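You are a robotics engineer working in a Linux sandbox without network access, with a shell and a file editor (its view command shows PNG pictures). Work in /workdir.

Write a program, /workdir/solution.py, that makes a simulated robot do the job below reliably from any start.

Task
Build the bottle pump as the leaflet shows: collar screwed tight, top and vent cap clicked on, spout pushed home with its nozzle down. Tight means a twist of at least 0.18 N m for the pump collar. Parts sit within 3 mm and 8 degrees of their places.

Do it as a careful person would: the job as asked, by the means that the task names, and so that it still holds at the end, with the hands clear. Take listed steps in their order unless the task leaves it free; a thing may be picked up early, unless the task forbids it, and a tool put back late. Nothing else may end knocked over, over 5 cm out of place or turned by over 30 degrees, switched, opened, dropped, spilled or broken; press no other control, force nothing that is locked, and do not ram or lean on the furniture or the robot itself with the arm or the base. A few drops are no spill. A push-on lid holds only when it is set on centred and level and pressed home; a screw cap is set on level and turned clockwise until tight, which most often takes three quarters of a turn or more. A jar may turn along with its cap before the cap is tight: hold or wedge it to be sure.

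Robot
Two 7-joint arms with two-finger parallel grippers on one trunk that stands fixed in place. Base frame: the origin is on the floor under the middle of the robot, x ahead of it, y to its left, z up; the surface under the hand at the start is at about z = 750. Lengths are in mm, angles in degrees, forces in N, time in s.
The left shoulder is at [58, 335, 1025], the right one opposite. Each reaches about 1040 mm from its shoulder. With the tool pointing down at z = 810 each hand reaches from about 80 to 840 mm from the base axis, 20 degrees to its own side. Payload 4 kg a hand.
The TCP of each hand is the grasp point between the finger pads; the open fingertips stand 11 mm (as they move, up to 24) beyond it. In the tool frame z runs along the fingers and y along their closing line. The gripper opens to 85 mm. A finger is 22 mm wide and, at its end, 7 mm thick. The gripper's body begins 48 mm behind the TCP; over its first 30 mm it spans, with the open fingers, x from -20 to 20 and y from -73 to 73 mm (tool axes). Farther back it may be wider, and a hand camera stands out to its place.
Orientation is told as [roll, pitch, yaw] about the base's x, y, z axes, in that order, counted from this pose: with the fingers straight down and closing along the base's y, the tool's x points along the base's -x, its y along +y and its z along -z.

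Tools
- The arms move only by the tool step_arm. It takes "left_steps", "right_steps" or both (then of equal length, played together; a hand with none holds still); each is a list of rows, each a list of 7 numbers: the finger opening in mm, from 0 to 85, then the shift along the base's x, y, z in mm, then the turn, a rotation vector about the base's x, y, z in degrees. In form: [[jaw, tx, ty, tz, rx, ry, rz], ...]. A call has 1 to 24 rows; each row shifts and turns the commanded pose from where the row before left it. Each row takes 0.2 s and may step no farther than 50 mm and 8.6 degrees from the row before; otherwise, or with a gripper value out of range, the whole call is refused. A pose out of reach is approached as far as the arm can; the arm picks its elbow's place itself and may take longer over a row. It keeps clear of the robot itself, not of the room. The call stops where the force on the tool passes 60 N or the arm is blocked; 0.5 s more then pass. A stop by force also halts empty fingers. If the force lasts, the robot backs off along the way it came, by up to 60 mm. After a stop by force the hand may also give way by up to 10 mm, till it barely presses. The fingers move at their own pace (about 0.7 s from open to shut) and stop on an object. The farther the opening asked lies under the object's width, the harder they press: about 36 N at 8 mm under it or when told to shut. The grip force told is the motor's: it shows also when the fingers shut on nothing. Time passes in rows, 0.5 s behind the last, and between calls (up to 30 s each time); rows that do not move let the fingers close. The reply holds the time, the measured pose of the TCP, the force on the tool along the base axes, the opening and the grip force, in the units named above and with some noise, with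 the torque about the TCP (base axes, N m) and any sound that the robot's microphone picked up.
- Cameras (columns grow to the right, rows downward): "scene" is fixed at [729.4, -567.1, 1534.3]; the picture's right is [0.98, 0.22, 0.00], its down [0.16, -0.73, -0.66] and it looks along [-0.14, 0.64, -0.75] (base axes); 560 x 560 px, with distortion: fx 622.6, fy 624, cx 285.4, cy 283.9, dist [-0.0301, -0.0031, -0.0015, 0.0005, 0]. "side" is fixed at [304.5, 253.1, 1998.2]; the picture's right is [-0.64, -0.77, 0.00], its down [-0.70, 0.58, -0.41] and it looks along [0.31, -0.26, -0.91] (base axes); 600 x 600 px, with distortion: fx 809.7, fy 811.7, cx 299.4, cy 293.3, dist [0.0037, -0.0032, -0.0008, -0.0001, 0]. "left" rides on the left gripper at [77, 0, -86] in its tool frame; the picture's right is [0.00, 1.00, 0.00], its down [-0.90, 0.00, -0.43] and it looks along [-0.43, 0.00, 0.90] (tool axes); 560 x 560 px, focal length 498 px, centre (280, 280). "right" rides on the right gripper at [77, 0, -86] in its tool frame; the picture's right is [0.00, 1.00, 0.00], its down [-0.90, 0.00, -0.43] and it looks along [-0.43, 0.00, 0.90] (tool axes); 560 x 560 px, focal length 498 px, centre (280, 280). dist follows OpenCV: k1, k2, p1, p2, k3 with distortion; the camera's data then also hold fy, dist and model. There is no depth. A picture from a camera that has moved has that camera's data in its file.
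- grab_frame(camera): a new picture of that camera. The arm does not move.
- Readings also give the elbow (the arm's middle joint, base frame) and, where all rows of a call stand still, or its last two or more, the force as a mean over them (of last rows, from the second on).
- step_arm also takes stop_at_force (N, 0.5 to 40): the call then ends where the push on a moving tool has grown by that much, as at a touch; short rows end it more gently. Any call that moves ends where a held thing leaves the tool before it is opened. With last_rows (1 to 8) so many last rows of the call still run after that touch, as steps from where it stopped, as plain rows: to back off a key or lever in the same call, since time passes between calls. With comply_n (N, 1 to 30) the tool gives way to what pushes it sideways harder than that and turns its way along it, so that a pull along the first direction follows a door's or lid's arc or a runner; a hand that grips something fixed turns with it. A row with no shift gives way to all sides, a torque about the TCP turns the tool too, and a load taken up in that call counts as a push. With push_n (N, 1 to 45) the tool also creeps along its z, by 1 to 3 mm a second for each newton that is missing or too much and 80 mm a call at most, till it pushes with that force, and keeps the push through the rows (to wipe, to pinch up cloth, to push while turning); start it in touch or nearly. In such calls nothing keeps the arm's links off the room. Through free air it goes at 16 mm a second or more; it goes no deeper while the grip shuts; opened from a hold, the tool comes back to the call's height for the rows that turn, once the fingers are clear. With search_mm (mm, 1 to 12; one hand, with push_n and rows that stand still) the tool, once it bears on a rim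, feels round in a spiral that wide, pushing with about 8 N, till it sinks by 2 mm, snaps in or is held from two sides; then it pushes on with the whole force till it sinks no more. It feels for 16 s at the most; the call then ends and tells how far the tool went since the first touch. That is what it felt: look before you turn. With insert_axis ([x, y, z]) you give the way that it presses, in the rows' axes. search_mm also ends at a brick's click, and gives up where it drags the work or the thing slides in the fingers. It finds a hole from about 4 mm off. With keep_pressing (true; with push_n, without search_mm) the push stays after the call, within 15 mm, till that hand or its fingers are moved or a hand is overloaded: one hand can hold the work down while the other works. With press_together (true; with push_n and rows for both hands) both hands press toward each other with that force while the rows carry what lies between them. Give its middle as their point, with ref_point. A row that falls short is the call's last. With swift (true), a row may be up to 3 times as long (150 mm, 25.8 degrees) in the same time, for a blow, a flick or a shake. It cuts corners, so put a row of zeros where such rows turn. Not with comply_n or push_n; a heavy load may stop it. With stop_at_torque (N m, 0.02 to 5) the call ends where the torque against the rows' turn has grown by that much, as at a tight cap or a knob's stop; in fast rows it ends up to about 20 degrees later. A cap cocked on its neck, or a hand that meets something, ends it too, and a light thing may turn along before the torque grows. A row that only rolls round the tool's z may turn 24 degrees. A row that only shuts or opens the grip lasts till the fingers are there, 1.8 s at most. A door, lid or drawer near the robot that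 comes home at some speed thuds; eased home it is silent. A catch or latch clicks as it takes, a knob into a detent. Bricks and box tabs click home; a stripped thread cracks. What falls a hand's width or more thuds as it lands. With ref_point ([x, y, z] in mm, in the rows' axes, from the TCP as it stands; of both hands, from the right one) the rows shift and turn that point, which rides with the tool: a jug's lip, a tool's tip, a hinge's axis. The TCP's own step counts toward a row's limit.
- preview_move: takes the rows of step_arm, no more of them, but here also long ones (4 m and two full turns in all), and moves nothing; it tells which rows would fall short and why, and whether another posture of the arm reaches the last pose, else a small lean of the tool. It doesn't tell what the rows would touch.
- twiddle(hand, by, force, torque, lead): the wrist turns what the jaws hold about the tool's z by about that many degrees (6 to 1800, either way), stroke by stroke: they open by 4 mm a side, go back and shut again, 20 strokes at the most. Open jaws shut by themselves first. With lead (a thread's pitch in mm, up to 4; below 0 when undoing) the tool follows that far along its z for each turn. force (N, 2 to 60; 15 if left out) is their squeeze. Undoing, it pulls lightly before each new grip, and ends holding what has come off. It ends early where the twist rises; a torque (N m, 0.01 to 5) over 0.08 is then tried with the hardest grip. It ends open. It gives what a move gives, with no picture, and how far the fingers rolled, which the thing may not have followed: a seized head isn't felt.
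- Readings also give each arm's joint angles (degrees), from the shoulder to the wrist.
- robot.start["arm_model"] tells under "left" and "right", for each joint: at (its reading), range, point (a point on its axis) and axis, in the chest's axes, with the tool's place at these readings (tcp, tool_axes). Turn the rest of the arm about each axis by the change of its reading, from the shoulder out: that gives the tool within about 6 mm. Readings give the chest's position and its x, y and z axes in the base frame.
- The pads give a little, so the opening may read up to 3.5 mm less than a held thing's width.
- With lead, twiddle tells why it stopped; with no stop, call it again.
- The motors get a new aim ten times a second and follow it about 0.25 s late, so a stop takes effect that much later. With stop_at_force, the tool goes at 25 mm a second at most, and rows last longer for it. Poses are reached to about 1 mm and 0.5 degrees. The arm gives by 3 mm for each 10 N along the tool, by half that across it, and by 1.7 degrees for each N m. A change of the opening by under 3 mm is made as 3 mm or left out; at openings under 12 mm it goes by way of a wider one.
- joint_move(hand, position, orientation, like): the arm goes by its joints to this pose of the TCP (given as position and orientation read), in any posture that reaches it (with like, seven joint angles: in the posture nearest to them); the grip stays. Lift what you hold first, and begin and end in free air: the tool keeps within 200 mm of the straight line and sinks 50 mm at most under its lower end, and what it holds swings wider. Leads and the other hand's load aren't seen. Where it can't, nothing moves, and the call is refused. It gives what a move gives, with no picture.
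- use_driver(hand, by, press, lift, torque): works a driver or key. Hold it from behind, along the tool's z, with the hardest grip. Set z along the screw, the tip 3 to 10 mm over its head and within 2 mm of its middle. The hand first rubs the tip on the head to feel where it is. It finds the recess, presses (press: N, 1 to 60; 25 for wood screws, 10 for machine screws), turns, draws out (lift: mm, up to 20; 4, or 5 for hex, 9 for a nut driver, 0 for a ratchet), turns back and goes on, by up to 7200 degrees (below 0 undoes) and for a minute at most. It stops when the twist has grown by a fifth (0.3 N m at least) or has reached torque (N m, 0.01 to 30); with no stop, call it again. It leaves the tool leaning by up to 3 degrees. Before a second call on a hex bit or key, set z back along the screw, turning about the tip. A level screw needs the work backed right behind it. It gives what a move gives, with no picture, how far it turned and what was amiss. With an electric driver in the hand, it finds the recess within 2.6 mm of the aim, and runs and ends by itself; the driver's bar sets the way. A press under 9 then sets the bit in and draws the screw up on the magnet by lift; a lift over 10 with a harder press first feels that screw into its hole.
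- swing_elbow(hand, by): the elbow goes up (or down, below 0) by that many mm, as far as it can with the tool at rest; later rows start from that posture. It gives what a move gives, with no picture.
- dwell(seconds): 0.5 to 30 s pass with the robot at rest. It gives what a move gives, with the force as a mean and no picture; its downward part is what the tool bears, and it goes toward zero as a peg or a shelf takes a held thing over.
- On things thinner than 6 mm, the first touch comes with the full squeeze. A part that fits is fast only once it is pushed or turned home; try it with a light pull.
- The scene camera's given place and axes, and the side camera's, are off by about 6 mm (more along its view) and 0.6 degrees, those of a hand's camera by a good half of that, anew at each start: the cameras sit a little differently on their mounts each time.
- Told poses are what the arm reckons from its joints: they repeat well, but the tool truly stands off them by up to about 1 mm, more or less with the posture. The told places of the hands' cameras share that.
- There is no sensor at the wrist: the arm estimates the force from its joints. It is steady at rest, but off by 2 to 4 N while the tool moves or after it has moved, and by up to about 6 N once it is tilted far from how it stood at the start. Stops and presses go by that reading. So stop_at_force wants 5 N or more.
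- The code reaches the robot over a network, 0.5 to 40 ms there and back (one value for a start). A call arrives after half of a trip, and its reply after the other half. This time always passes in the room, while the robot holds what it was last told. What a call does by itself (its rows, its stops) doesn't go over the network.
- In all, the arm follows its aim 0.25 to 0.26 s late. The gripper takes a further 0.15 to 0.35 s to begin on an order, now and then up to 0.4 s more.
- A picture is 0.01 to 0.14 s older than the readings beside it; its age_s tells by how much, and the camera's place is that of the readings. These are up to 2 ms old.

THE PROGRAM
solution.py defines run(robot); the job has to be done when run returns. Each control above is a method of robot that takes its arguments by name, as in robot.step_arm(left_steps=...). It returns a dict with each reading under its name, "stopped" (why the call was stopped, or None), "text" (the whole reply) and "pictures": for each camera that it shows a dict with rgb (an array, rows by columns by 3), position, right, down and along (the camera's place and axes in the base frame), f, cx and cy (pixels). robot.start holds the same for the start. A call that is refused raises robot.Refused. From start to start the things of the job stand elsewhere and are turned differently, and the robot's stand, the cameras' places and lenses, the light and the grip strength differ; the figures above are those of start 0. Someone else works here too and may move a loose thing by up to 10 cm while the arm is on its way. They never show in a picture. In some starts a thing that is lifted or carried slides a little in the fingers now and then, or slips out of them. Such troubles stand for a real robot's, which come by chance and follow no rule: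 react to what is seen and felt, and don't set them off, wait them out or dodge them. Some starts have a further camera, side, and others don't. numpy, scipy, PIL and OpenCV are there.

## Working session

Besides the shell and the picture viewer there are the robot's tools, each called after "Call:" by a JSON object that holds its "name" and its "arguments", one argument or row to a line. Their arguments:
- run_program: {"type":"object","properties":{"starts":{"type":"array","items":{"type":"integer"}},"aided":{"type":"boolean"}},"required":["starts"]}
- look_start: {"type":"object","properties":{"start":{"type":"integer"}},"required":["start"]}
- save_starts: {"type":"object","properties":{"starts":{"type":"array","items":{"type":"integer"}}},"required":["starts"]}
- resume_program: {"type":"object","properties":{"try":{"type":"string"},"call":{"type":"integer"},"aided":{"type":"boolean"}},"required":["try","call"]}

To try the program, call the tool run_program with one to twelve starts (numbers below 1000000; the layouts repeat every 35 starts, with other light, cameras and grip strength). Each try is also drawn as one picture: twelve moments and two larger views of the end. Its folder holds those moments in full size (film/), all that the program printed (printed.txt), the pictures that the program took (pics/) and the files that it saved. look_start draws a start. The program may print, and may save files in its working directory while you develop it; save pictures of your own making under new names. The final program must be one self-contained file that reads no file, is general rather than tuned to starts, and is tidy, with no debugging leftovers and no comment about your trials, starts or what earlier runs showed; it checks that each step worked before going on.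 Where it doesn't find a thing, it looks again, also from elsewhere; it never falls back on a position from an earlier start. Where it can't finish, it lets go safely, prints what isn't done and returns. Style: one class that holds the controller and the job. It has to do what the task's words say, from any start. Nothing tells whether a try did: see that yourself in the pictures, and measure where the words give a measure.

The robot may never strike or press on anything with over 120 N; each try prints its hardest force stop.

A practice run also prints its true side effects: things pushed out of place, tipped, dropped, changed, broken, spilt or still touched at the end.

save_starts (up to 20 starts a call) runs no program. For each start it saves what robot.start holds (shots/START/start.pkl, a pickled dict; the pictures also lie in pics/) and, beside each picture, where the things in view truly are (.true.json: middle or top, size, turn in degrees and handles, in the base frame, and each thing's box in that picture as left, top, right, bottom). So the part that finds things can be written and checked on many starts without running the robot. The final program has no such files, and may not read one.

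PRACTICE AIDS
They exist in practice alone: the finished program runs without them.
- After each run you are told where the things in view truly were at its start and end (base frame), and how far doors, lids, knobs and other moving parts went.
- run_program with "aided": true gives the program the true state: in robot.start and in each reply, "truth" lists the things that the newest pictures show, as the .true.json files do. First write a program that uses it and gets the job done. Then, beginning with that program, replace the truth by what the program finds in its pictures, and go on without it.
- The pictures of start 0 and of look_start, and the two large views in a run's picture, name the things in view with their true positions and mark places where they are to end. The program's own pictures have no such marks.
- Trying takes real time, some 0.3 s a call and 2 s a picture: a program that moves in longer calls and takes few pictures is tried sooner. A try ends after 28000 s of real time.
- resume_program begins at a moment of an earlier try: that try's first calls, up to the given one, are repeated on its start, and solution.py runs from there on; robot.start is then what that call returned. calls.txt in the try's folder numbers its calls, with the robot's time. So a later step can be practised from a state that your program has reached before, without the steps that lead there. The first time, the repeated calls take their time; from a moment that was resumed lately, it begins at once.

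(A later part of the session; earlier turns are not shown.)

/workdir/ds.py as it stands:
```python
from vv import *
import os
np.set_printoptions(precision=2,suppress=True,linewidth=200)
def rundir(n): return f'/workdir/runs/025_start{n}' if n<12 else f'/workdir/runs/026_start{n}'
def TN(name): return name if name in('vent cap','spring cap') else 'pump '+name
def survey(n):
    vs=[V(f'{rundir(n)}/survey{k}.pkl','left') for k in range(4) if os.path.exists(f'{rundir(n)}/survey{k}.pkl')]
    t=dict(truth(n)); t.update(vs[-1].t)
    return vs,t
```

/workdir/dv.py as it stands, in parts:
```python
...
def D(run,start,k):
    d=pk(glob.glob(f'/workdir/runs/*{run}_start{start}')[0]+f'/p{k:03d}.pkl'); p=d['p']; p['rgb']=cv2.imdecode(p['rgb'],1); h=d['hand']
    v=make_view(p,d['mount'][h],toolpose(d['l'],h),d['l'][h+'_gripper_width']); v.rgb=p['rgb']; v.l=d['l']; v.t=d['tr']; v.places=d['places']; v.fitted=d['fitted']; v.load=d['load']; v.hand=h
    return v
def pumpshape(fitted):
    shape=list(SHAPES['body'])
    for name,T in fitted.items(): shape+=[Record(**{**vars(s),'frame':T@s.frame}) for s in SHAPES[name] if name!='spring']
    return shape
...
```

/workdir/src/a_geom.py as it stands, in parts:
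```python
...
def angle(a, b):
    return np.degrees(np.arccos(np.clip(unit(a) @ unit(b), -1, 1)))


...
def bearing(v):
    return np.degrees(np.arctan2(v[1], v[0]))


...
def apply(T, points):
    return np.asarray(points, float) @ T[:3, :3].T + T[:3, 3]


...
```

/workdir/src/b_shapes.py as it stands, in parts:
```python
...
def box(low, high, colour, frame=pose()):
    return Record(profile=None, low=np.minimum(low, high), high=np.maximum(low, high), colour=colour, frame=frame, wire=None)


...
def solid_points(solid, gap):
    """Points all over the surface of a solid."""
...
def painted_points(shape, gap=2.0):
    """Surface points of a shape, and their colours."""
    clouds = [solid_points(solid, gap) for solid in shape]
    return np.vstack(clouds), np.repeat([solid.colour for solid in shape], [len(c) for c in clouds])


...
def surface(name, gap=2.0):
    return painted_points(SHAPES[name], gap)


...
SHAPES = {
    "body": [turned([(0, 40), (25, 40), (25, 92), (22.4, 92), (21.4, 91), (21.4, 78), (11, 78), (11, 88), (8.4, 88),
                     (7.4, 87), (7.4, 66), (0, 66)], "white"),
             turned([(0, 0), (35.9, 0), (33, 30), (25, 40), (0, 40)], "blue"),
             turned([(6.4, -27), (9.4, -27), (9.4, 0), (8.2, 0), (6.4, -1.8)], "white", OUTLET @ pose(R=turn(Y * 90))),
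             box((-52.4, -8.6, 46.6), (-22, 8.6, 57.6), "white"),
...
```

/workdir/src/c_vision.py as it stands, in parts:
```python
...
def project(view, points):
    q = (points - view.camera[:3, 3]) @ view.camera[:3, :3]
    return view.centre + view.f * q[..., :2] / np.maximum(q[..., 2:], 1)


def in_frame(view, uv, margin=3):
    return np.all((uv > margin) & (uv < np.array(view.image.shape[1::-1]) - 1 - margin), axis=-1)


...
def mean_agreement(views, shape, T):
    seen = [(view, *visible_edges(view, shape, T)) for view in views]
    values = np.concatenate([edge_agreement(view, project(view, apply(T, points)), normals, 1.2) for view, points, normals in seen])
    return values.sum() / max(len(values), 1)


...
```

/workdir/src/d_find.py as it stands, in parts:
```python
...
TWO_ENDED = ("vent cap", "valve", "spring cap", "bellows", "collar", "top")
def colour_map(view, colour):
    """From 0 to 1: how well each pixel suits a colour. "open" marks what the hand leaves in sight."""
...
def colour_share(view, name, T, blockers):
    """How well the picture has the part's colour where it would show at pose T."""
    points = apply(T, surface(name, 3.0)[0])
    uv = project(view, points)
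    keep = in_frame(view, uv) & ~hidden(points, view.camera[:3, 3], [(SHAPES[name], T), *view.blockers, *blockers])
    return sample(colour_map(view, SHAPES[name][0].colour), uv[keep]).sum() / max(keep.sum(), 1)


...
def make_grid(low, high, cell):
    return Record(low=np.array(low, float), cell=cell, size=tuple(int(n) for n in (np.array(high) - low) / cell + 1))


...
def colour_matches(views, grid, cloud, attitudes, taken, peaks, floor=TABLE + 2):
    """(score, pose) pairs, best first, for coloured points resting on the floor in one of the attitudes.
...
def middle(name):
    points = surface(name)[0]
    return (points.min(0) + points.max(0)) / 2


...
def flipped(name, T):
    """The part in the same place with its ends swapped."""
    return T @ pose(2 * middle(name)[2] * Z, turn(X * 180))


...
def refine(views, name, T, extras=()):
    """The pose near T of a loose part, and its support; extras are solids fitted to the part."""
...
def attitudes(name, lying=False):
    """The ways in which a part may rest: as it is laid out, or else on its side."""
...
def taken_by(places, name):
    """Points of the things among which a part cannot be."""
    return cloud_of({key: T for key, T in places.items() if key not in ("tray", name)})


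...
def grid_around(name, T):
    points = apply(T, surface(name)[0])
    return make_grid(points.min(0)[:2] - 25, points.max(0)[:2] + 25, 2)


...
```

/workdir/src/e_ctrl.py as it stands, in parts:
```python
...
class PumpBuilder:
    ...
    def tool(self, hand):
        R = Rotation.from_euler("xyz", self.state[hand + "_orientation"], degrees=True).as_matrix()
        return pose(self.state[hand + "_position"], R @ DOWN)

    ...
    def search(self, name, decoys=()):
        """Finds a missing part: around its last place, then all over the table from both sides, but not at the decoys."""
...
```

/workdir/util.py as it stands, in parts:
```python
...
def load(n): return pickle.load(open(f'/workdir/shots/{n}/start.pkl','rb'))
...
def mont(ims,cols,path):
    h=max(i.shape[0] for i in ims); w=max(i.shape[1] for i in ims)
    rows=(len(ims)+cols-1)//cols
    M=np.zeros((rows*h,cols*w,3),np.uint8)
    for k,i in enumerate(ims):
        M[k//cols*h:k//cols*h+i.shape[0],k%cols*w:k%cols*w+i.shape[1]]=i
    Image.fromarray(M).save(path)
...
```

```bash
cd /workdir && ./lg 038 13 'put the spring cap' | grep -v '^ *flat\|choose' | head -90
```

```text
[475 p57 647s] STEP put the spring cap on
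[475 p57 647s] SABOTAGE spring cap 2
[480 p58 653s] inspect spring cap 0.54 err [-0.5 0.3 1.5] tilt 1/0
[484 p59 655s] inspect spring cap 0.49 err [-0.6 -0.1 1.2] tilt 1/0
[484 p59 655s] flat spring cap 0.79 0.75 beyond -55 err [-1.3 -0.1 0. ] tilt 0/0
[484 p59 655s] both spring cap err [-1.3 -0.1 0. ] tilt 0/0
[489 p59 690s] grip spring cap 29.90 25.80 short -0.2
[493 p59 695s] stop stopped in row 7 (left hand): the held thing left the tool; the commanded pose is now the measured one
[493 p59 695s] SABOTAGE over
[493 p59 695s] TROUBLE the spring cap has left the fingers
[501 p61 700s] search spring cap 0.38 err [-1. 1. -2.8] tilt 3/152
[506 p62 708s] inspect spring cap 0.33 err [-6.6 -2.9 -13. ] tilt 13/152
[510 p63 711s] inspect spring cap 0.25 err [-2. 1.5 -3.1] tilt 16/152
[510 p63 711s] flat spring cap 0.65 0.44 beyond -6 err [-2.3 1. -5. ] tilt 0/152
[510 p63 711s] both spring cap err [-1.5 1.4 -2.7] tilt 24/152
[515 p64 720s] inspect spring cap 0.30 err [-2.3 -1.5 1.8] tilt 7/152
[519 p65 723s] inspect spring cap 0.28 err [-1.2 0.8 -1. ] tilt 8/152
[519 p65 723s] flat spring cap 0.63 0.49 beyond -9 err [-1.1 2.8 -5. ] tilt 0/152
[519 p65 723s] both spring cap err [-1.2 1. -1.2] tilt 9/152
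[527 p65 739s] grip spring cap 31.00 26.10 short -0.7
[534 p66 752s] load spring cap 0.56 [-2.7 0.4 4.6] err [-1.8 2.9 -7.1] tilt 3/159
[534 p66 752s] pump body 0.76 err [-1.1 0.1 0.2] tilt 0/0
[541 p66 759s] down spring cap gap 2.2 [-2.2 -0.3 2.2] ([865.0, 893.0], 61.0)
[547 p67 763s] pump body 0.69 err [-1.2 0.1 0.2] tilt 0/0
[547 p67 763s] seat spring cap 0.51 0.19 [-0.2 1.7 -3.1] 2 err [-3.5 2.6 -8.9] tilt 2/180
[547 p67 763s] STEP put the bellows on
[547 p67 763s] SABOTAGE bellows 2
[554 p68 773s] inspect bellows 0.29 err [1.8 1.2 3.7] tilt 3/0
[558 p69 775s] inspect bellows 0.26 err [0.8 -0.2 0.9] tilt 0/0
[558 p69 775s] flat bellows 0.66 0.61 beyond -62 err [0.7 -0.5 -0.1] tilt 0/0
[558 p69 775s] both bellows err [0.7 -0.5 -0.1] tilt 0/0
[567 p69 796s] grip bellows 41.00 22.10 short 1.6
[573 p69 811s] laid bellows -2.50 ([742.0, 806.0], 15.0)
[580 p70 816s] inspect bellows 0.22 err [-0.5 -0.7 0.6] tilt 93/95
[584 p71 821s] inspect bellows 0.19 err [-0.6 -0.7 0.6] tilt 94/95
[584 p71 821s] both bellows err [-0.6 -0.6 0.6] tilt 94/95
[590 p71 838s] grip bellows 47.50 33.00 short -0.6
[592 p71 840s] SABOTAGE over
[592 p71 840s] TROUBLE the fingers missed the bellows
[600 p73 845s] search bellows 0.22 err [166. -226. 2.9] tilt 68/95
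[606 p74 853s] inspect bellows 0.01 err [202.5 -202.1 7.4] tilt 178/95
[614 p76 863s] search bellows 0.04 err [330.7 -454.8 -0. ] tilt 74/95
[626 p79 876s] search bellows 0.04 err [191.6 -411.1 9. ] tilt 77/95
[638 p82 890s] search bellows 0.28 err [165.5 -405.9 7.4] tilt 74/95
[645 p83 907s] inspect bellows 0.02 err [205.3 -422.3 1.4] tilt 80/95
[653 p85 917s] search bellows 0.01 err [335.4 -497.1 10.4] tilt 7/95
[667 p88 934s] search bellows 0.04 err [192.4 -409.3 9.5] tilt 77/95
[679 p91 948s] search bellows 0.03 err [217.2 -395.9 0.4] tilt 91/95
[693 p94 965s] search bellows 0.04 err [194.2 -505.3 -9.7] tilt 81/95
[705 p97 980s] search bellows 0.05 err [-120.1 -103.3 4.2] tilt 80/95
[705 p97 980s] TROUBLE the bellows is nowhere to be seen
[713 p99 988s] search bellows 0.02 err [326.2 -489.5 2.2] tilt 72/95
[727 p102 1006s] search bellows 0.04 err [189.5 -411.5 6.6] tilt 86/95
[739 p105 1019s] search bellows 0.25 err [166.7 -404.5 4.8] tilt 74/95
[746 p106 1034s] inspect bellows 0.01 err [203.3 -430.9 -1.5] tilt 84/95
[754 p108 1045s] search bellows 0.02 err [62.7 -164.5 8. ] tilt 4/95
[768 p111 1063s] search bellows 0.04 err [191.2 -411. 7.2] tilt 77/95
[780 p114 1078s] search bellows 0.24 err [169.9 -407.5 4.5] tilt 74/95
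[787 p115 1094s] inspect bellows 0.02 err [207. -421.1 1.1] tilt 84/95
[795 p117 1105s] search bellows 0.01 err [327.6 -487.8 2.2] tilt 171/95
[809 p120 1121s] search bellows 0.03 err [191.7 -409.2 9.5] tilt 74/95
[821 p123 1135s] search bellows 0.03 err [215.2 -398.1 2.3] tilt 89/95
[835 p126 1154s] search bellows 0.05 err [189.1 -504.1 -7.7] tilt 78/95
[847 p129 1169s] search bellows 0.05 err [-119.8 -102.8 2.6] tilt 80/95
[847 p129 1169s] TROUBLE the bellows is nowhere to be seen
[860 p131 1186s] search bellows 0.05 err [36.3 -189.7 5.1] tilt 174/95
[874 p134 1203s] search bellows 0.04 err [192.6 -408.6 9.8] tilt 73/95
[886 p137 1216s] search bellows 0.24 err [166.4 -405.1 4.2] tilt 74/95
[893 p138 1231s] inspect bellows 0.01 err [202.7 -431.6 0.8] tilt 81/95
[901 p140 1242s] search bellows 0.08 err [38. -194.8 8.2] tilt 6/95
[915 p143 1258s] search bellows 0.04 err [192.1 -409.5 10. ] tilt 77/95
[927 p146 1272s] search bellows 0.27 err [166.6 -404.1 3.5] tilt 74/95
[934 p147 1286s] inspect bellows 0.01 err [203.5 -420.8 3.1] tilt 84/95
[942 p149 1296s] search bellows 0.03 err [340.1 -492.2 11.1] tilt 71/95
[956 p152 1314s] search bellows 0.04 err [531.1 -405.6 10.9] tilt 174/95
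[968 p155 1327s] search bellows 0.05 err [213.9 -387.4 0.8] tilt 105/95
[982 p158 1348s] search bellows 0.06 err [188.9 -503.4 -5.5] tilt 74/95
[994 p161 1363s] search bellows 0.05 err [-120.8 -103.2 3.8] tilt 80/95
[994 p161 1363s] TROUBLE the bellows is nowhere to be seen
[1002 p163 1374s] search bellows 0.02 err [326.5 -489.5 3.2] tilt 75/95
[1016 p166 1392s] search bellows 0.04 err [192.2 -408.7 9.8] tilt 77/95
[1028 p169 1406s] search bellows 0.26 err [169.1 -406.7 5.5] tilt 75/95
[1035 p170 1422s] inspect bellows 0.01 err [204.1 -432.8 0.6] tilt 80/95
[1043 p172 1433s] search bellows 0.09 err [40.1 -196.9 13.8] tilt 8/95
[1057 p175 1449s] search bellows 0.04 err [192.1 -409.4 10. ] tilt 74/95
[1069 p178 1462s] search bellows 0.23 err [169.4 -408.7 4.6] tilt 74/95
[1076 p179 1476s] inspect bellows 0.01 err [199.3 -433.8 18.4] tilt 173/95
[1084 p181 1486s] search bellows 0.02 err [332.6 -488.5 3.7] tilt 70/95
[1098 p184 1503s] search bellows 0.04 err [192. -408.6 10.3] tilt 79/95
[1110 p187 1516s] search bellows 0.05 err [214.7 -374.6 -6.5] tilt 70/95
```

```bash
cd /workdir && cat dv.py vv.py util.py fake.py py; ls runs/038_start13 | head -5
```

```text
from ds import *
def D(run,start,k):
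    d=pk(glob.glob(f'/workdir/runs/*{run}_start{start}')[0]+f'/p{k:03d}.pkl'); p=d['p']; p['rgb']=cv2.imdecode(p['rgb'],1); h=d['hand']
    v=make_view(p,d['mount'][h],toolpose(d['l'],h),d['l'][h+'_gripper_width']); v.rgb=p['rgb']; v.l=d['l']; v.t=d['tr']; v.places=d['places']; v.fitted=d['fitted']; v.load=d['load']; v.hand=h
    return v
def pumpshape(fitted):
    shape=list(SHAPES['body'])
    for name,T in fitted.items(): shape+=[Record(**{**vars(s),'frame':T@s.frame}) for s in SHAPES[name] if name!='spring']
    return shape
def full(v,size=560,pump=True):
    it=[]
    if pump and 'body' in v.places: it.append((pumpshape(v.fitted),v.places['body']))
    if v.load: it.append((SHAPES[v.load['name']],v.tool@v.load['pose']))
    try: return overlay(v,it,size/560,560,(280,280),7)
    except Exception: return cv2.resize(br(v.rgb),(size,size))
import pickle,glob
from util import *
exec(''.join(open(f).read() for f in sorted(glob.glob('/workdir/src/[abcd]_*.py'))))
def toolpose(l,h): return pose(l[h+'_position'],Rotation.from_euler('xyz',l[h+'_orientation'],degrees=True).as_matrix()@DOWN)
def V(path,h,mount=np.eye(4)):
    p,l,t=pk(path); v=make_view(p,mount,toolpose(l,h),l[h+'_gripper_width']); v.rgb=p['rgb']; v.l=l; v.t=t; return v
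def overlay(v,items,zoom=3,size=None,centre=None,pixels=4):
    pts=[project(v,apply(T,visible_edges(v,sh,T,pixels,blockers=(b[0] if b else ()))[0])) for sh,T,*b in items]
    a=np.vstack(pts)
    c=(a.min(0)+a.max(0))/2 if centre is None else np.array(centre,float)
    if size is None: size=int((a.max(0)-a.min(0)).max()+20); zoom=zoom/size if zoom>20 else zoom
    o=c-size/2
    M=np.array([[zoom,0,-o[0]*zoom],[0,zoom,-o[1]*zoom]])
    src=v.rgb if hasattr(v,'rgb') else np.clip(v.image,0,255).astype(np.uint8)
    im=br(cv2.warpAffine(src,M,(int(size*zoom),)*2,flags=cv2.INTER_CUBIC)).copy()
    for k,p in enumerate(pts):
        for q in p: cv2.circle(im,tuple(np.round((q-o)*zoom*16).astype(int)),14,[(255,0,0),(255,255,0),(0,255,255),(255,0,255)][k%4],-1,cv2.LINE_AA,4)
    return im
def calib(views,shape,T,extra=(),mount0=pose(),rng=(8,5,3,2,2)):
    """joint fit: mount(6)+object pose(4)+per view shifts"""
    told=[v.camera.copy() for v in views]
    M=mount0.copy()
    for r in rng:
        for v,c in zip(views,told): v.camera=c@M
        groups=[]
        for k,v in enumerate(views):
            def place(p,v=v,k=k,T=T):
                d=pose(p[:3],turn(p[3:6]))
                return v.camera@inverse(d)@inverse(v.camera)@pose(T[:3,3]+p[6:9]+p[10+3*k:13+3*k],turn(Z*p[9])@T[:3,:3])
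            groups.append((v,shape,place,None))
        p,s=adjust(groups,[3,3,3,.4,.4,.4,3,3,3,3]+[.3]*(3*len(views)),(r,))
        M=M@pose(p[:3],turn(p[3:6])); T=pose(T[:3,3]+p[6:9],turn(Z*p[9])@T[:3,:3])
    for v,c in zip(views,told): v.camera=c@M
    return M,T,p[10:].reshape(-1,3),s
def circles(views,Ts,shape,cands,frame=pose(),reach=3):
    for r,z in cands:
        r0,z0=r,z
        for it in range(3):
            A=[];b=[];w=[]
            for v,T in zip(views,Ts):
                th=np.linspace(0,2*np.pi,72,endpoint=False)
                f=lambda r,z,th: apply(T@frame,np.c_[r*np.cos(th),r*np.sin(th),np.full(len(th),z)])
                W=f(r,z,th); uv=project(v,W); n=unit(project(v,f(r,z,th+.01))-uv)[:,::-1]*[1,-1]
                k=~hidden(f(r0,z0,th),v.camera[:3,3],[(shape,T)]+v.blockers)&in_frame(v,uv)
                if not k.any(): continue
                g,s=nearest_edges(v,uv[k],n[k],reach if it==0 else 2)
                A.append(np.c_[((project(v,f(r+.1,z,th))-uv)*n).sum(1),((project(v,f(r,z+.1,th))-uv)*n).sum(1)][k]*10); b.append(g); w.append(s)
            if not A: break
            A=np.vstack(A);b=np.concatenate(b);w=np.concatenate(w); d=np.zeros(2)
            for sc in (2,1,.7):
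                ww=w/(1+((b-A@d)/sc)**2)**2; d=np.linalg.solve(A.T*ww@A+np.eye(2),A.T*ww@b)
            r+=d[0]; z+=d[1]
        print(f'  ({r0},{z0}) -> ({r:.2f},{z:.2f}) n={len(b)} sup={np.mean(w*np.exp(-.5*(b-A@d)**2)):.2f}')
def note(*a,**k): pass
import pickle, json, glob, numpy as np, cv2
from PIL import Image
def load(n): return pickle.load(open(f'/workdir/shots/{n}/start.pkl','rb'))
def truth(n):
    d={}
    for f in glob.glob(f'/workdir/shots/{n}/pics/*.true.json'):
        for t in json.load(open(f))['things']: d[t['name']]=t
    return d
def mont(ims,cols,path):
    h=max(i.shape[0] for i in ims); w=max(i.shape[1] for i in ims)
    rows=(len(ims)+cols-1)//cols
    M=np.zeros((rows*h,cols*w,3),np.uint8)
    for k,i in enumerate(ims):
        M[k//cols*h:k//cols*h+i.shape[0],k%cols*w:k%cols*w+i.shape[1]]=i
    Image.fromarray(M).save(path)
def pk(path): return pickle.load(open(path,'rb'))
def br(im,g=None):
    g=g or 235/np.percentile(im,99.5)
    return np.clip(im*g,0,255).astype(np.uint8)
def proj(p,P):
    d=np.array(P,float)-p['position']; z=d@p['along']
    return np.stack([p['cx']+p['f']*(d@p['right'])/z, p['cy']+p['f']*(d@p['down'])/z],-1)
def projd(p,P):
    d=np.array(P,float)-p['position']; z=d@p['along']
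    a=(d@p['right'])/z; b=(d@p['down'])/z
    if 'dist' in p:
        k1,k2,p1,p2,k3=p['dist']; r=a*a+b*b; k=1+k1*r+k2*r*r+k3*r**3
        a,b=a*k+2*p1*a*b+p2*(r+2*a*a), b*k+p1*(r+2*b*b)+2*p2*a*b
    return np.stack([p['cx']+p['f']*a, p['cy']+p.get('fy',p['f'])*b],-1)
def ortho(p,o,ex,ez,xr,zr,s=8,grid=5):
    xs=np.arange(xr[0],xr[1],1/s); zs=np.arange(zr[1],zr[0],-1/s)
    A,B=np.meshgrid(xs,zs)
    P=np.array(o,float)+A[...,None]*np.array(ex)+B[...,None]*np.array(ez)
    uv=proj(p,P).astype(np.float32)
    im=cv2.remap(br(p['rgb']),uv[...,0],uv[...,1],cv2.INTER_CUBIC).copy()
    for x in range(int(xr[0]),int(xr[1])):
        u=int((x-xr[0])*s); cv2.line(im,(u,0),(u,12 if x%5==0 else 5),(255,0,0),1)
        if x%10==0: cv2.putText(im,str(x),(u-8,26),0,0.45,(255,0,0),1)
    for z in range(int(zr[0]),int(zr[1])):
        v=int((zr[1]-z)*s); cv2.line(im,(0,v),(12 if z%5==0 else 5,v),(255,0,0),1)
        if z%10==0: cv2.putText(im,str(z),(14,v+4),0,0.45,(255,0,0),1)
    return im
from dv import *
exec(open('/workdir/src/e_ctrl.py').read())
def note(*a,**k): pass
class F(PumpBuilder):
    def __init__(s,v):
        s.places=dict(v.places); s.fitted=dict(v.fitted); s.load=Record(**v.load) if v.load else None; s.missing=set(); s.strays=set(); s.steadying=False
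        s.shoulder={'left':np.array([58,335,1025.]),'right':np.array([58,-335,1025.])}
        s.state=dict(v.l); s.opening={'left':85.,'right':85.}; s.tools={}
    def tool(s,h): return s.tools.get(h, super().tool(h))
    def make_room(s,h): pass
    def can_play(s,h,steps): return True
#!/bin/bash
cd /workdir; PYTHONPATH=$PYTHONPATH:/workdir python3 "$@"
calls.txt
film
film.png
log.txt
p001.pkl
```

```bash
cd /workdir && cat > t.py <<'E'
from dv import *
ims=[]
for k in (71,72,73,74):
    v=D('038',13,k); ims.append(cv2.resize(br(v.rgb),(480,480)))
    print(k,v.t['pump bellows']['centre'],v.t['pump bellows']['tilt'],v.t['pump bellows']['yaw'], project(v,np.array(v.t['pump bellows']['centre'],float))*480/560)
mont(ims,2,'v/a.png')
E
./py t.py
```

```text
71 [372.0, 227.0, 772.0] 95 14.0 [230.57 231.8 ]
72 [371.0, 226.0, 772.0] 95 15.0 [236.77 171.32]
73 [371.0, 226.0, 772.0] 95 15.0 [235.1  312.72]
74 [371.0, 226.0, 772.0] 95 15.0 [ 11.42 386.1 ]
```

View /workdir/v/a.png

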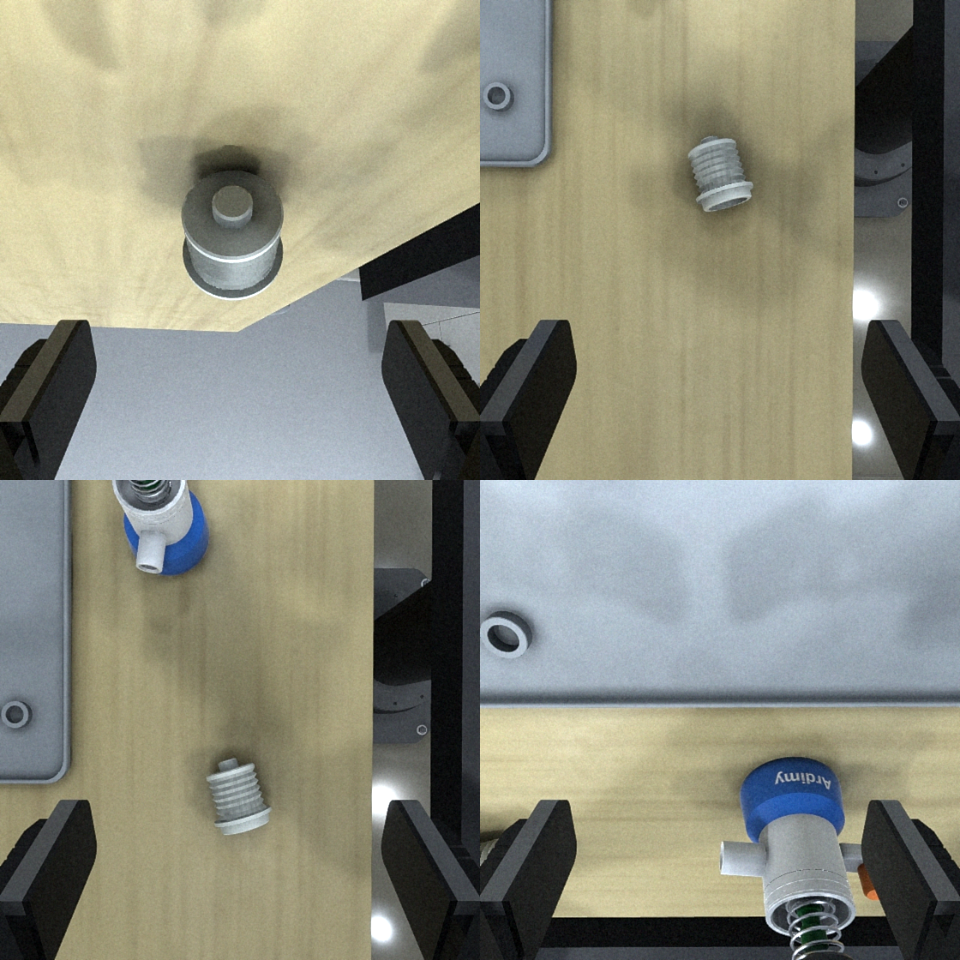

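```bash
cd /workdir && sed -n 706,720p runs/038_start19/calls.txt | cut -c1-220; cat > t.py <<'E'
from dv import *
for run,st in (('038',19),('034',0),('034',2),('034',8),('034',12),('034',18)):
    import re
    log=open(glob.glob(f'/workdir/runs/*{run}_start{st}')[0]+'/log.txt').read()
    m=re.search(r'p(\d+) \d+s\] stroke',log)
    v=D(run,st,int(m.group(1)))
    print(run,st,v.places['body'][:3,3].round(),round(bearing(v.places['body'][:3,0])))
    for h in('left','right'): print('  ',h,v.l[h+'_joint angles'],v.l[h+'_elbow'],v.l[h+'_position'],v.l[h+'_orientation'])
    print('  ',re.findall(r'stroke (\d+)',log)[:14])
E
./py t.py
```

```text
706 969.0 s grab_frame
707 971.3 s step_arm
708 972.6 s step_arm
709 973.4 s step_arm
710 974.1 s step_arm
711 974.8 s step_arm
712 975.5 s step_arm
713 977.0 s step_arm
714 978.8 s step_arm
715 981.4 s step_arm
716 982.9 s step_arm
717 983.6 s step_arm
718 985.1 s step_arm
719 985.9 s step_arm
720 987.4 s step_arm
038 19 [369.  -0. 750.] 84
   left [6.7, 67.7, -102.0, 92.7, 66.8, 100.0, 146.0] [446.1, 297.9, 1190.1] [369.4, -1.2, 940.9] [0.0, 0.0, -69.8]
   right [-53.5, 110.4, -76.1, 133.5, 107.6, 24.6, 6.8] [288.0, -655.0, 884.1] [363.8, -56.2, 808.2] [-0.2, 70.0, -95.8]
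   ['38', '39', '39', '39', '40', '40', '40', '41', '41', '41', '42', '42', '42', '43']
034 0 [429.   0. 750.] 86
   left [59.2, 31.8, 28.4, 86.6, -16.0, 65.7, -138.8] [179.9, 140.9, 1380.9] [429.5, 1.6, 940.3] [0.0, 0.0, -69.0]
   right [-47.6, 97.1, -69.8, 121.5, 57.0, 10.8, 52.6] [335.1, -644.9, 978.9] [425.3, -55.3, 808.0] [0.4, 70.1, -93.6]
   ['0', '1', '2', '3', '4', '5', '6', '7', '8', '9']
034 2 [433.   2. 750.] 84
   left [63.3, 33.3, 35.5, 86.3, -20.1, 66.9, -133.9] [171.1, 123.8, 1374.3] [432.0, 0.0, 940.0] [0.1, 0.1, -70.5]
   right [-44.8, 89.9, -62.5, 122.9, -28.9, 4.0, 135.9] [353.0, -633.1, 1031.0] [427.2, -54.9, 808.5] [0.4, 69.9, -95.2]
   ['0', '1', '2', '3', '4', '5', '6', '7', '8', '9']
034 8 [431.   0. 750.] 85
   left [61.1, 32.7, 32.2, 85.9, -18.3, 66.9, -136.1] [177.0, 131.1, 1377.0] [432.0, 0.5, 941.5] [-0.2, 0.1, -69.7]
   right [-40.6, 82.2, -53.8, 122.4, -70.6, 14.7, 175.1] [371.0, -606.9, 1087.0] [426.6, -56.2, 808.0] [-0.3, 70.1, -95.2]
   ['0', '1', '2', '3', '4', '5', '6', '7', '8', '9']
034 12 [412.   3. 750.] 84
   left [58.5, 29.4, 23.9, 89.4, -12.7, 63.7, -141.4] [174.0, 154.9, 1390.0] [411.4, 1.5, 940.9] [0.2, -0.1, -70.3]
   right [-46.1, 92.5, -63.7, 127.1, -43.9, -1.2, 152.1] [345.1, -638.9, 1012.0] [404.9, -52.6, 808.9] [-0.4, 69.9, -96.3]
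   ['0', '1', '2', '3', '4', '5', '6', '7', '8', '9']
034 18 [407.   4. 750.] 86
   left [62.5, 29.8, 30.5, 90.5, -16.5, 64.3, -139.0] [164.0, 145.0, 1387.8] [407.6, 5.5, 940.1] [-0.3, 0.0, -69.0]
   right [-44.7, 89.8, -61.4, 125.5, -41.7, 3.5, 149.7] [353.1, -632.0, 1031.9] [402.7, -51.7, 808.5] [-0.3, 70.0, -94.0]
   ['0', '1', '2', '3', '4', '5', '6', '7', '8', '9']
```

```bash
cd /workdir && grep -n "def stand_body" -A6 src/e_ctrl.py; for d in runs/03[348]_start*; do echo $d $(grep -m2 'laid body' $d/log.txt | wc -l) $(ls $d/p0*.pkl | wc -l); done | head -40; cat x1.py
```

```text
501:    def stand_body(self, heading):
502-        """Stands the body on the free table between the arms, its outlet toward the heading."""
503-        self.take("body", pose((420, 0, TABLE), turn(Z * heading)))
504-        spots = self.free_spots([np.array([x, y]) for y in (0, -30, 30) for x in (430, 410, 390, 370, 350)], 85)
505-        self.lay_down(spots[:1], [(0, turn(Z * heading))])
506-
507-    def over_seat(self, rise):
runs/033_start10 1 71
runs/033_start3 2 59
runs/033_start6 2 58
runs/033_start7 2 58
runs/033_start8 2 99
runs/033_start9 2 72
runs/034_start0 2 64
runs/034_start10 2 47
runs/034_start12 2 62
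runs/034_start14 0 32
runs/034_start18 2 61
runs/034_start2 2 64
runs/034_start3 2 76
runs/034_start8 2 60
runs/038_start11 2 99
runs/038_start13 2 99
runs/038_start14 2 99
runs/038_start15 2 99
runs/038_start16 2 99
runs/038_start19 2 99
def run(robot):
    s=PumpBuilder(robot)
    print(s.shoulder,s.state['left_joint angles'],s.state['left_elbow'],s.state['left_position'])
    x,y,hand=620,-100,'left'
    outward = unit((np.array([x, y, 0]) - s.shoulder[hand]) * [1, 1, 0])
    for back in (0,40,80,120):
        eye = np.array([x, y, TABLE + 450]) - back * outward
        sight = np.array([x, y, TABLE]) - eye
        G = camera_pose(eye, swing(-Z, sight) @ tool_axes(180 - 90 * SIDE[hand], 25.5), 0)
        st=steps_through([s.tool('left'),G])
        rows=[[26.,*map(float,x),*map(float,r)] for x,r in st]
        print(back,G[:3,3].round(),np.linalg.norm(G[:3,3]-WRIST*G[:3,2]-s.shoulder[hand]),robot.preview_move(left_steps=rows)['text'][:420])
```

```bash
cd /workdir && cat > t.py <<'E'
from dv import *
ims=[]
for run,st,k in (('038',13,72),('038',13,73),('038',13,70),('038',13,68)):
    v=D(run,st,k); c=project(v,np.array(v.t['pump bellows']['centre'],float))
    s=int(42*v.f/np.linalg.norm(v.camera[:3,3]-v.t['pump bellows']['centre']))
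    a=br(v.rgb)[max(int(c[1])-s,0):int(c[1])+s,max(int(c[0])-s,0):int(c[0])+s]
    ims.append(cv2.resize(a,(480,480),interpolation=cv2.INTER_CUBIC))
mont(ims,2,'v/a.png')
E
./py t.py
```

```text
(no output)
```

View /workdir/v/a.png

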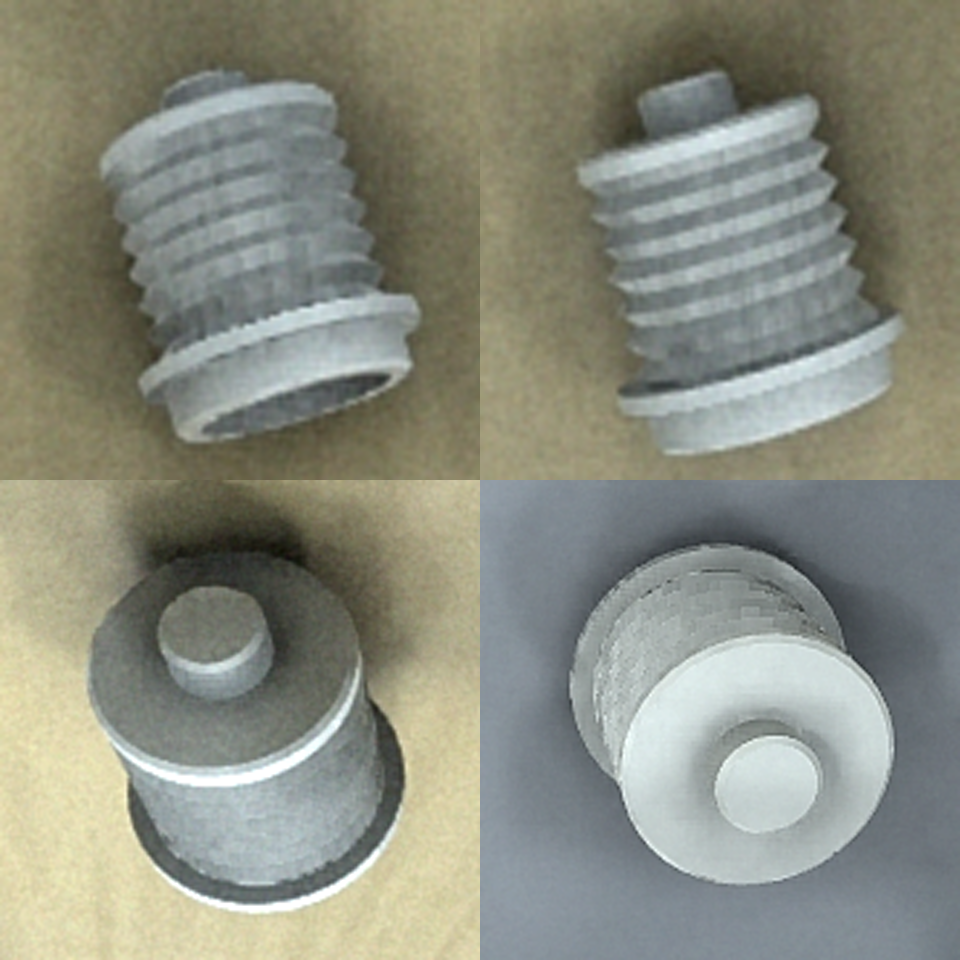

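```bash
cd /workdir && cat > sb_list.py <<'E'
from dv import *
import re,os
cases=[]
for d in sorted(glob.glob('/workdir/runs/0[23][0-9]_start*')):
    if not os.path.exists(d+'/log.txt') or not os.path.exists(d+'/p001.pkl'): continue
    run,st=os.path.basename(d).split('_start'); last=0; prev=None; seen={}
    for line in open(d+'/log.txt'):
        m=re.match(r'\[\d+ p(\d+) \d+s\] (\w+) (.*)',line)
        if not m: continue
        k=int(m.group(1))
        if m.group(2) in('search','inspect'):
            name=re.match(r'[a-z ]+',m.group(3)).group(0).strip()
            if m.group(2)=='search': pics=list(range(last+1,k+1))[-3:]
            else: pics=[k-1,k] if prev==('inspect',name,k-1) and not second else [k]
            second=len(pics)==2 and m.group(2)=='inspect'
            prev=(m.group(2),name,k)
            try: dd=pk(f'{d}/p{k:03d}.pkl'); t=dd['tr'][name if name in('vent cap','spring cap') else 'pump '+name]
            except Exception as e: last=k; continue
            if not pics or 'mount' not in dd: last=k; continue
            merit=float(m.group(3)[len(name):].split()[0])
            if m.group(2)=='search' or t['tilt']>20 and name!='spout':
                key=(m.group(2),name,tuple(np.round(np.array(t['centre'])/4)),len(pics),tuple(np.round(dd['p']['position'],-1)))
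                if key not in seen:
                    seen[key]=1; cases.append(dict(run=run,st=int(st),kind=m.group(2),name=name,pics=pics,t=t,merit=merit))
        last=k
pickle.dump(cases,open('sb.pkl','wb'))
from collections import Counter
print(len(cases)); print(sorted(Counter((c['name'],c['kind'],'up' if c['t']['tilt']<35 else 'side' if c['t']['tilt']<135 else 'head') for c in cases).items()))
print(Counter(c['run'] for c in cases))
E
./py sb_list.py
```

```text
327
[(('bellows', 'inspect', 'side'), 19), (('bellows', 'search', 'side'), 22), (('bellows', 'search', 'up'), 3), (('body', 'search', 'side'), 14), (('body', 'search', 'up'), 34), (('collar', 'inspect', 'head'), 2), (('collar', 'inspect', 'side'), 22), (('collar', 'search', 'head'), 1), (('collar', 'search', 'side'), 16), (('spout', 'search', 'side'), 1), (('spout', 'search', 'up'), 1), (('spring', 'inspect', 'head'), 20), (('spring', 'inspect', 'side'), 22), (('spring', 'search', 'side'), 6), (('spring', 'search', 'up'), 3), (('spring cap', 'inspect', 'head'), 10), (('spring cap', 'inspect', 'side'), 20), (('spring cap', 'search', 'head'), 4), (('spring cap', 'search', 'side'), 3), (('spring cap', 'search', 'up'), 2), (('top', 'inspect', 'side'), 8), (('top', 'search', 'up'), 1), (('valve', 'inspect', 'head'), 8), (('valve', 'inspect', 'side'), 16), (('valve', 'search', 'head'), 3), (('valve', 'search', 'side'), 3), (('valve', 'search', 'up'), 9), (('vent cap', 'inspect', 'head'), 6), (('vent cap', 'inspect', 'side'), 22), (('vent cap', 'search', 'head'), 9), (('vent cap', 'search', 'side'), 3), (('vent cap', 'search', 'up'), 14)]
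Counter({'038': 224, '033': 37, '031': 29, '032': 12, '028': 10, '030': 8, '034': 7})
```

```bash
cd /workdir && cat > sb_c.py <<'E'
from dv import *
import sys
from multiprocessing import Pool
cases=pk('sb.pkl')
def setup(c):
    views=[D(c['run'],c['st'],k) for k in c['pics']]; v=views[-1]; name=c['name']
    things={**v.places,**{n:v.places['body']@T for n,T in v.fitted.items() if 'body' in v.places}}
    extras=pumpshape(v.fitted)[5:] if name=='body' else []
    if name=='body': things=dict(v.places)
    for w in views:
        if w.load:
            p=surface(w.load['name'])[0]; w.blockers.append(([box(p.min(0),p.max(0),'dark')],w.tool@w.load['pose']))
    if c['kind']=='search':
        spots=np.array([w.camera[:2,3] for w in views]); grid=make_grid(spots.min(0)-260,spots.max(0)+260,2.5)
    else: grid=grid_around(name,v.places[name])
    ctr=np.array(c['t']['centre'],float)
    vis=sum(bool(in_frame(w,project(w,ctr),15)) and colour_map(w,'open')[tuple(np.clip(project(w,ctr),0,559).astype(int)[::-1])]>0 for w in views)
    for w in views: w.maps.clear()
    return views,name,things,extras,grid,ctr,vis
def label(c,T):
    d=np.linalg.norm(apply(T,middle(c['name']))-c['t']['centre']); tl=angle(T[:3,2],Z); tt=c['t']['tilt']
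    if c['name']=='spring': tl,tt=min(tl,180-tl),min(tt,180-tt)
    return d,abs(tl-tt)
def one(c):
    cv2.setNumThreads(1)
    views,name,things,extras,grid,ctr,vis=setup(c)
    for w in views:
        colour_map(w,'open')
        m=np.ones((560,560),np.float32)
        for n,T in things.items():
            if n not in(name,'tray'):
                for s in SHAPES[n]: cv2.fillConvexPoly(m,cv2.convexHull(project(w,apply(T,solid_points(s,8 if n!='leaflet' else 100))).astype(np.int32)),0)
        w.maps['open']*=cv2.erode(m,np.ones((7,7)))
    out=[]; shape=SHAPES[name]+list(extras)
    def add(src,score,g):
        T,sup=refine(views,name,g,extras)
        sh=[colour_share(w,name,T,[]) for w in views]
        out.append(dict(src=src,score=score,sup=sup,share=sh,agree=mean_agreement(views,shape,T),T=T,lab=label(c,T)))
    for lying in [False,True][:1+(name!='spout')]:
        ms=colour_matches(views,grid,painted_points(shape),attitudes(name,lying),taken_by(things,name),4)
        for j,(score,T) in enumerate(ms[:4]):
            if score>.5*ms[0][0] or j==0:
                for g in [T,flipped(name,T)][:1+(name in TWO_ENDED)]: add(('lying' if lying else 'up',j),score,g)
    if c['kind']=='inspect':
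        T=views[-1].places[name]
        for g in [T,flipped(name,T)][:1+(name in TWO_ENDED)]: add(('last',0),0,g)
    return dict(c,vis=vis,out=out)
if __name__=='__main__':
    with Pool(2) as p: R=p.map(one,cases,4)
    pickle.dump(R,open('sbc.pkl','wb'))
E
time OMP_NUM_THREADS=1 OPENBLAS_NUM_THREADS=1 timeout 570 ./py sb_c.py 2>&1 | tail -5
```

```text
real	9m30.015s
user	0m0.007s
sys	0m0.000s
```

```bash
cd /workdir && pkill -f sb_c.py; cat > t.py <<'E'
from sb_c import *
import time
for i in (0,60,150,250):
    t=time.time(); r=one(cases[i]); print(cases[i]['name'],cases[i]['kind'],len(r['out']),time.time()-t,flush=True)
E
OMP_NUM_THREADS=1 OPENBLAS_NUM_THREADS=1 timeout 200 ./py t.py; cat ed.py
```

```text
body search 8 8.586110353469849
body search 8 7.7637927532196045
bellows inspect 18 4.410917043685913
top inspect 18 1.7169075012207031
import re
class Ed:
    def __init__(s,p): s.p='/workdir/src/'+p; s.s=open(s.p).read()
    def rep(s,a,b):
        assert s.s.count(a)==1,(s.s.count(a),a)
        s.s=s.s.replace(a,b)
    def method(s,name,new):
        m=re.search(r'    def '+name+r'\(.*?(?=\n    def |\n    # ----|\Z)',s.s,re.S); assert m,name
        s.s=s.s[:m.start()]+(new.rstrip('\n')+'\n' if new else '')+s.s[m.end()+(not new):]
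    def func(s,name,new):
        m=re.search(r'^def '+name+r'\(.*?(?=\n\n\n|\n*\Z)',s.s,re.S|re.M); assert m,name
        s.s=s.s[:m.start()]+new.rstrip('\n')+s.s[m.end():]
    def save(s): open(s.p,'w').write(s.s)
```

```bash
cd /workdir && cp -r src src_bak6 && (OMP_NUM_THREADS=1 OPENBLAS_NUM_THREADS=1 nohup ./py sb_c.py > sbc.log 2>&1 &) ; sleep 5; ./lg 038 15 'put the valve' 'put the spring in' | grep -v '^ *flat\|choose\| flat \| both ' | head -70
```

```text
[267 p38 357s] STEP put the valve in
[267 p38 357s] SABOTAGE valve 2
[272 p39 362s] inspect valve 0.43 err [1.7 1.3 -4.6] tilt 22/0
[276 p40 364s] inspect valve 0.34 err [1.3 -0.5 -8.1] tilt 25/0
[285 p40 385s] grip valve 14.00 17.00 short -0.7
[291 p40 398s] laid valve 2.00 ([749.0, 769.0], -166.0)
[298 p41 406s] inspect valve 0.72 err [-0.8 -0.5 0.7] tilt 91/90
[302 p42 408s] inspect valve 0.64 err [-0.8 -0. 0.4] tilt 91/90
[311 p42 420s] grip valve 13.70 14.50 short -0.5
[316 p42 428s] laid valve 0.10 ([750.0, 782.0], -34.0)
[318 p42 430s] SABOTAGE over
[326 p44 438s] search valve 0.51 err [-0.7 -1.1 1.8] tilt 1/180
[331 p45 443s] inspect valve 0.52 err [-1.3 0.6 -2.7] tilt 2/180
[335 p46 446s] inspect valve 0.43 err [-0.4 -0.3 -0.2] tilt 1/180
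[344 p46 455s] grip valve 14.00 14.40 short -0.1
[350 p47 462s] load valve 0.77 [-1.1 0.5 4. ] err [-2.5 1.6 -3.6] tilt 4/180
[350 p47 462s] pump body 0.83 err [0.2 0.4 0.2] tilt 0/0
[357 p47 469s] down valve gap 5.6 [0.3 -0.4 2.1] ([837.0, 870.0], -59.0)
[362 p48 473s] load valve 0.76 [0.1 -0.1 0. ] err [-2.1 1.3 -3.7] tilt 4/179
[362 p48 473s] pump body 0.83 err [-0.6 0. 0.2] tilt 0/0
[369 p48 480s] down valve gap 4.8 [-0.3 -0.5 1.8] ([836.0, 869.0], -59.0)
[374 p49 484s] load valve 0.75 [-0.1 0. 0.1] err [-2.1 1.3 -4. ] tilt 3/179
[374 p49 484s] pump body 0.82 err [-0.3 -0.1 0.2] tilt 0/0
[381 p49 491s] down valve gap 5.1 [0.3 -0.3 0.7] ([837.0, 870.0], -59.0)
[386 p50 494s] load valve 0.74 [-0.4 0. 0.1] err [-2. 1.1 -4.1] tilt 3/180
[386 p50 494s] pump body 0.83 err [-0.2 -0.4 0.2] tilt 0/0
[393 p50 502s] down valve gap 5.0 [0.2 1.2 1.1] ([837.0, 870.0], -59.0)
[398 p51 505s] load valve 0.76 [0. -0. 0.1] err [-2.8 1.8 -4.6] tilt 3/179
[398 p51 505s] pump body 0.83 err [0.3 0.4 0.2] tilt 0/0
[402 p51 510s] down valve gap 5.1 [0.8 1.2 1.7] ([837.0, 870.0], -59.0)
[407 p52 514s] load valve 0.74 [0.3 0.1 0. ] err [-2.4 1.7 -4.1] tilt 4/180
[407 p52 514s] pump body 0.84 err [0.3 0.2 0.2] tilt 0/0
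[414 p52 521s] down valve gap 6.2 [0.4 0.3 2.6] ([838.0, 871.0], -59.0)
[420 p52 531s] laid valve -3.90 ([750.0, 783.0], -19.0)
[422 p52 533s] TROUBLE the valve does not go down onto its seat
[427 p53 535s] inspect valve 0.51 err [-1.1 0.1 -2.4] tilt 2/180
[431 p54 538s] inspect valve 0.43 err [-0.5 -0.6 -0.5] tilt 2/180
[440 p54 546s] grip valve 14.00 16.40 short 0.1
[446 p55 554s] load valve 0.75 [-1.2 0.9 3.7] err [-2.3 0.9 -4. ] tilt 3/180
[446 p55 554s] pump body 0.83 err [-0.1 0.3 0.2] tilt 0/0
[453 p55 561s] down valve gap 6.6 [0.6 0.9 1.2] ([838.0, 870.0], -44.0)
[458 p56 564s] load valve 0.75 [-0.1 -0.2 0. ] err [-1.8 1.7 -3.8] tilt 3/180
[458 p56 564s] pump body 0.83 err [0.3 0.2 0.2] tilt 0/0
[465 p56 572s] down valve gap 5.9 [0. 1.5 1.4] ([837.0, 870.0], -44.0)
[470 p57 575s] load valve 0.75 [0.2 -0.1 0.1] err [-2.7 1.3 -3.9] tilt 3/180
[470 p57 575s] pump body 0.83 err [-0.4 -0.3 0.2] tilt 0/0
[474 p57 580s] down valve gap 5.5 [0.3 -0.3 2.2] ([837.0, 870.0], -44.0)
[479 p58 584s] load valve 0.74 [-0.1 -0.2 0.1] err [-2.3 1.6 -4.3] tilt 3/180
[479 p58 584s] pump body 0.83 err [-0.2 -0.2 0.2] tilt 0/0
[486 p58 592s] down valve gap 5.1 [0.5 1.3 1.3] ([836.0, 869.0], -44.0)
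[491 p59 595s] load valve 0.73 [0.1 0.1 0.1] err [-2.3 0.9 -3.9] tilt 4/180
[491 p59 595s] pump body 0.83 err [-0.4 0.4 0.2] tilt 0/0
[498 p59 603s] down valve gap 4.2 [-0.3 -0.9 -0.1] ([836.0, 869.0], -44.0)
[503 p60 606s] load valve 0.74 [-0.3 0.1 0.1] err [-2. 1.5 -3.6] tilt 4/180
[503 p60 606s] pump body 0.83 err [-0.3 0.1 0.2] tilt 0/0
[508 p60 612s] down valve gap 6.3 [0.4 -0.7 1.4] ([838.0, 871.0], -45.0)
[514 p60 622s] laid valve -3.50 ([750.0, 783.0], -5.0)
[516 p60 623s] TROUBLE the valve does not go down onto its seat
[521 p61 626s] inspect valve 0.51 err [-1.7 -0.1 -2.5] tilt 2/180
[525 p62 629s] inspect valve 0.44 err [-1.3 -0.5 -1.3] tilt 2/180
[530 p62 635s] grip valve 13.70 15.30 short -0.2
[536 p63 642s] load valve 0.76 [-0.8 0.3 3.6] err [-1.6 1.2 -4. ] tilt 3/180
[536 p63 642s] pump body 0.82 err [-0.1 -0.1 0.2] tilt 0/0
[543 p63 650s] down valve gap 6.4 [1.1 0.7 0.7] ([838.0, 871.0], -29.0)
[548 p64 653s] load valve 0.76 [-0.4 0.2 0.1] err [-2.4 1.3 -4.3] tilt 3/179
[548 p64 653s] pump body 0.83 err [-0.3 -0. 0.2] tilt 0/0
[555 p64 661s] down valve gap -3.6 [1.8 1.3 2. ] ([828.0, 861.0], -29.0)
[561 p65 666s] pump body 0.80 err [0.1 -0.2 0.2] tilt 0/0
[561 p65 666s] seat valve 0.63 0.35 [0.1 -0.6 -1.8] 4 err [-1.2 0.3 -1.6] tilt 4/180
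[561 p65 666s] STEP put the spring in
```

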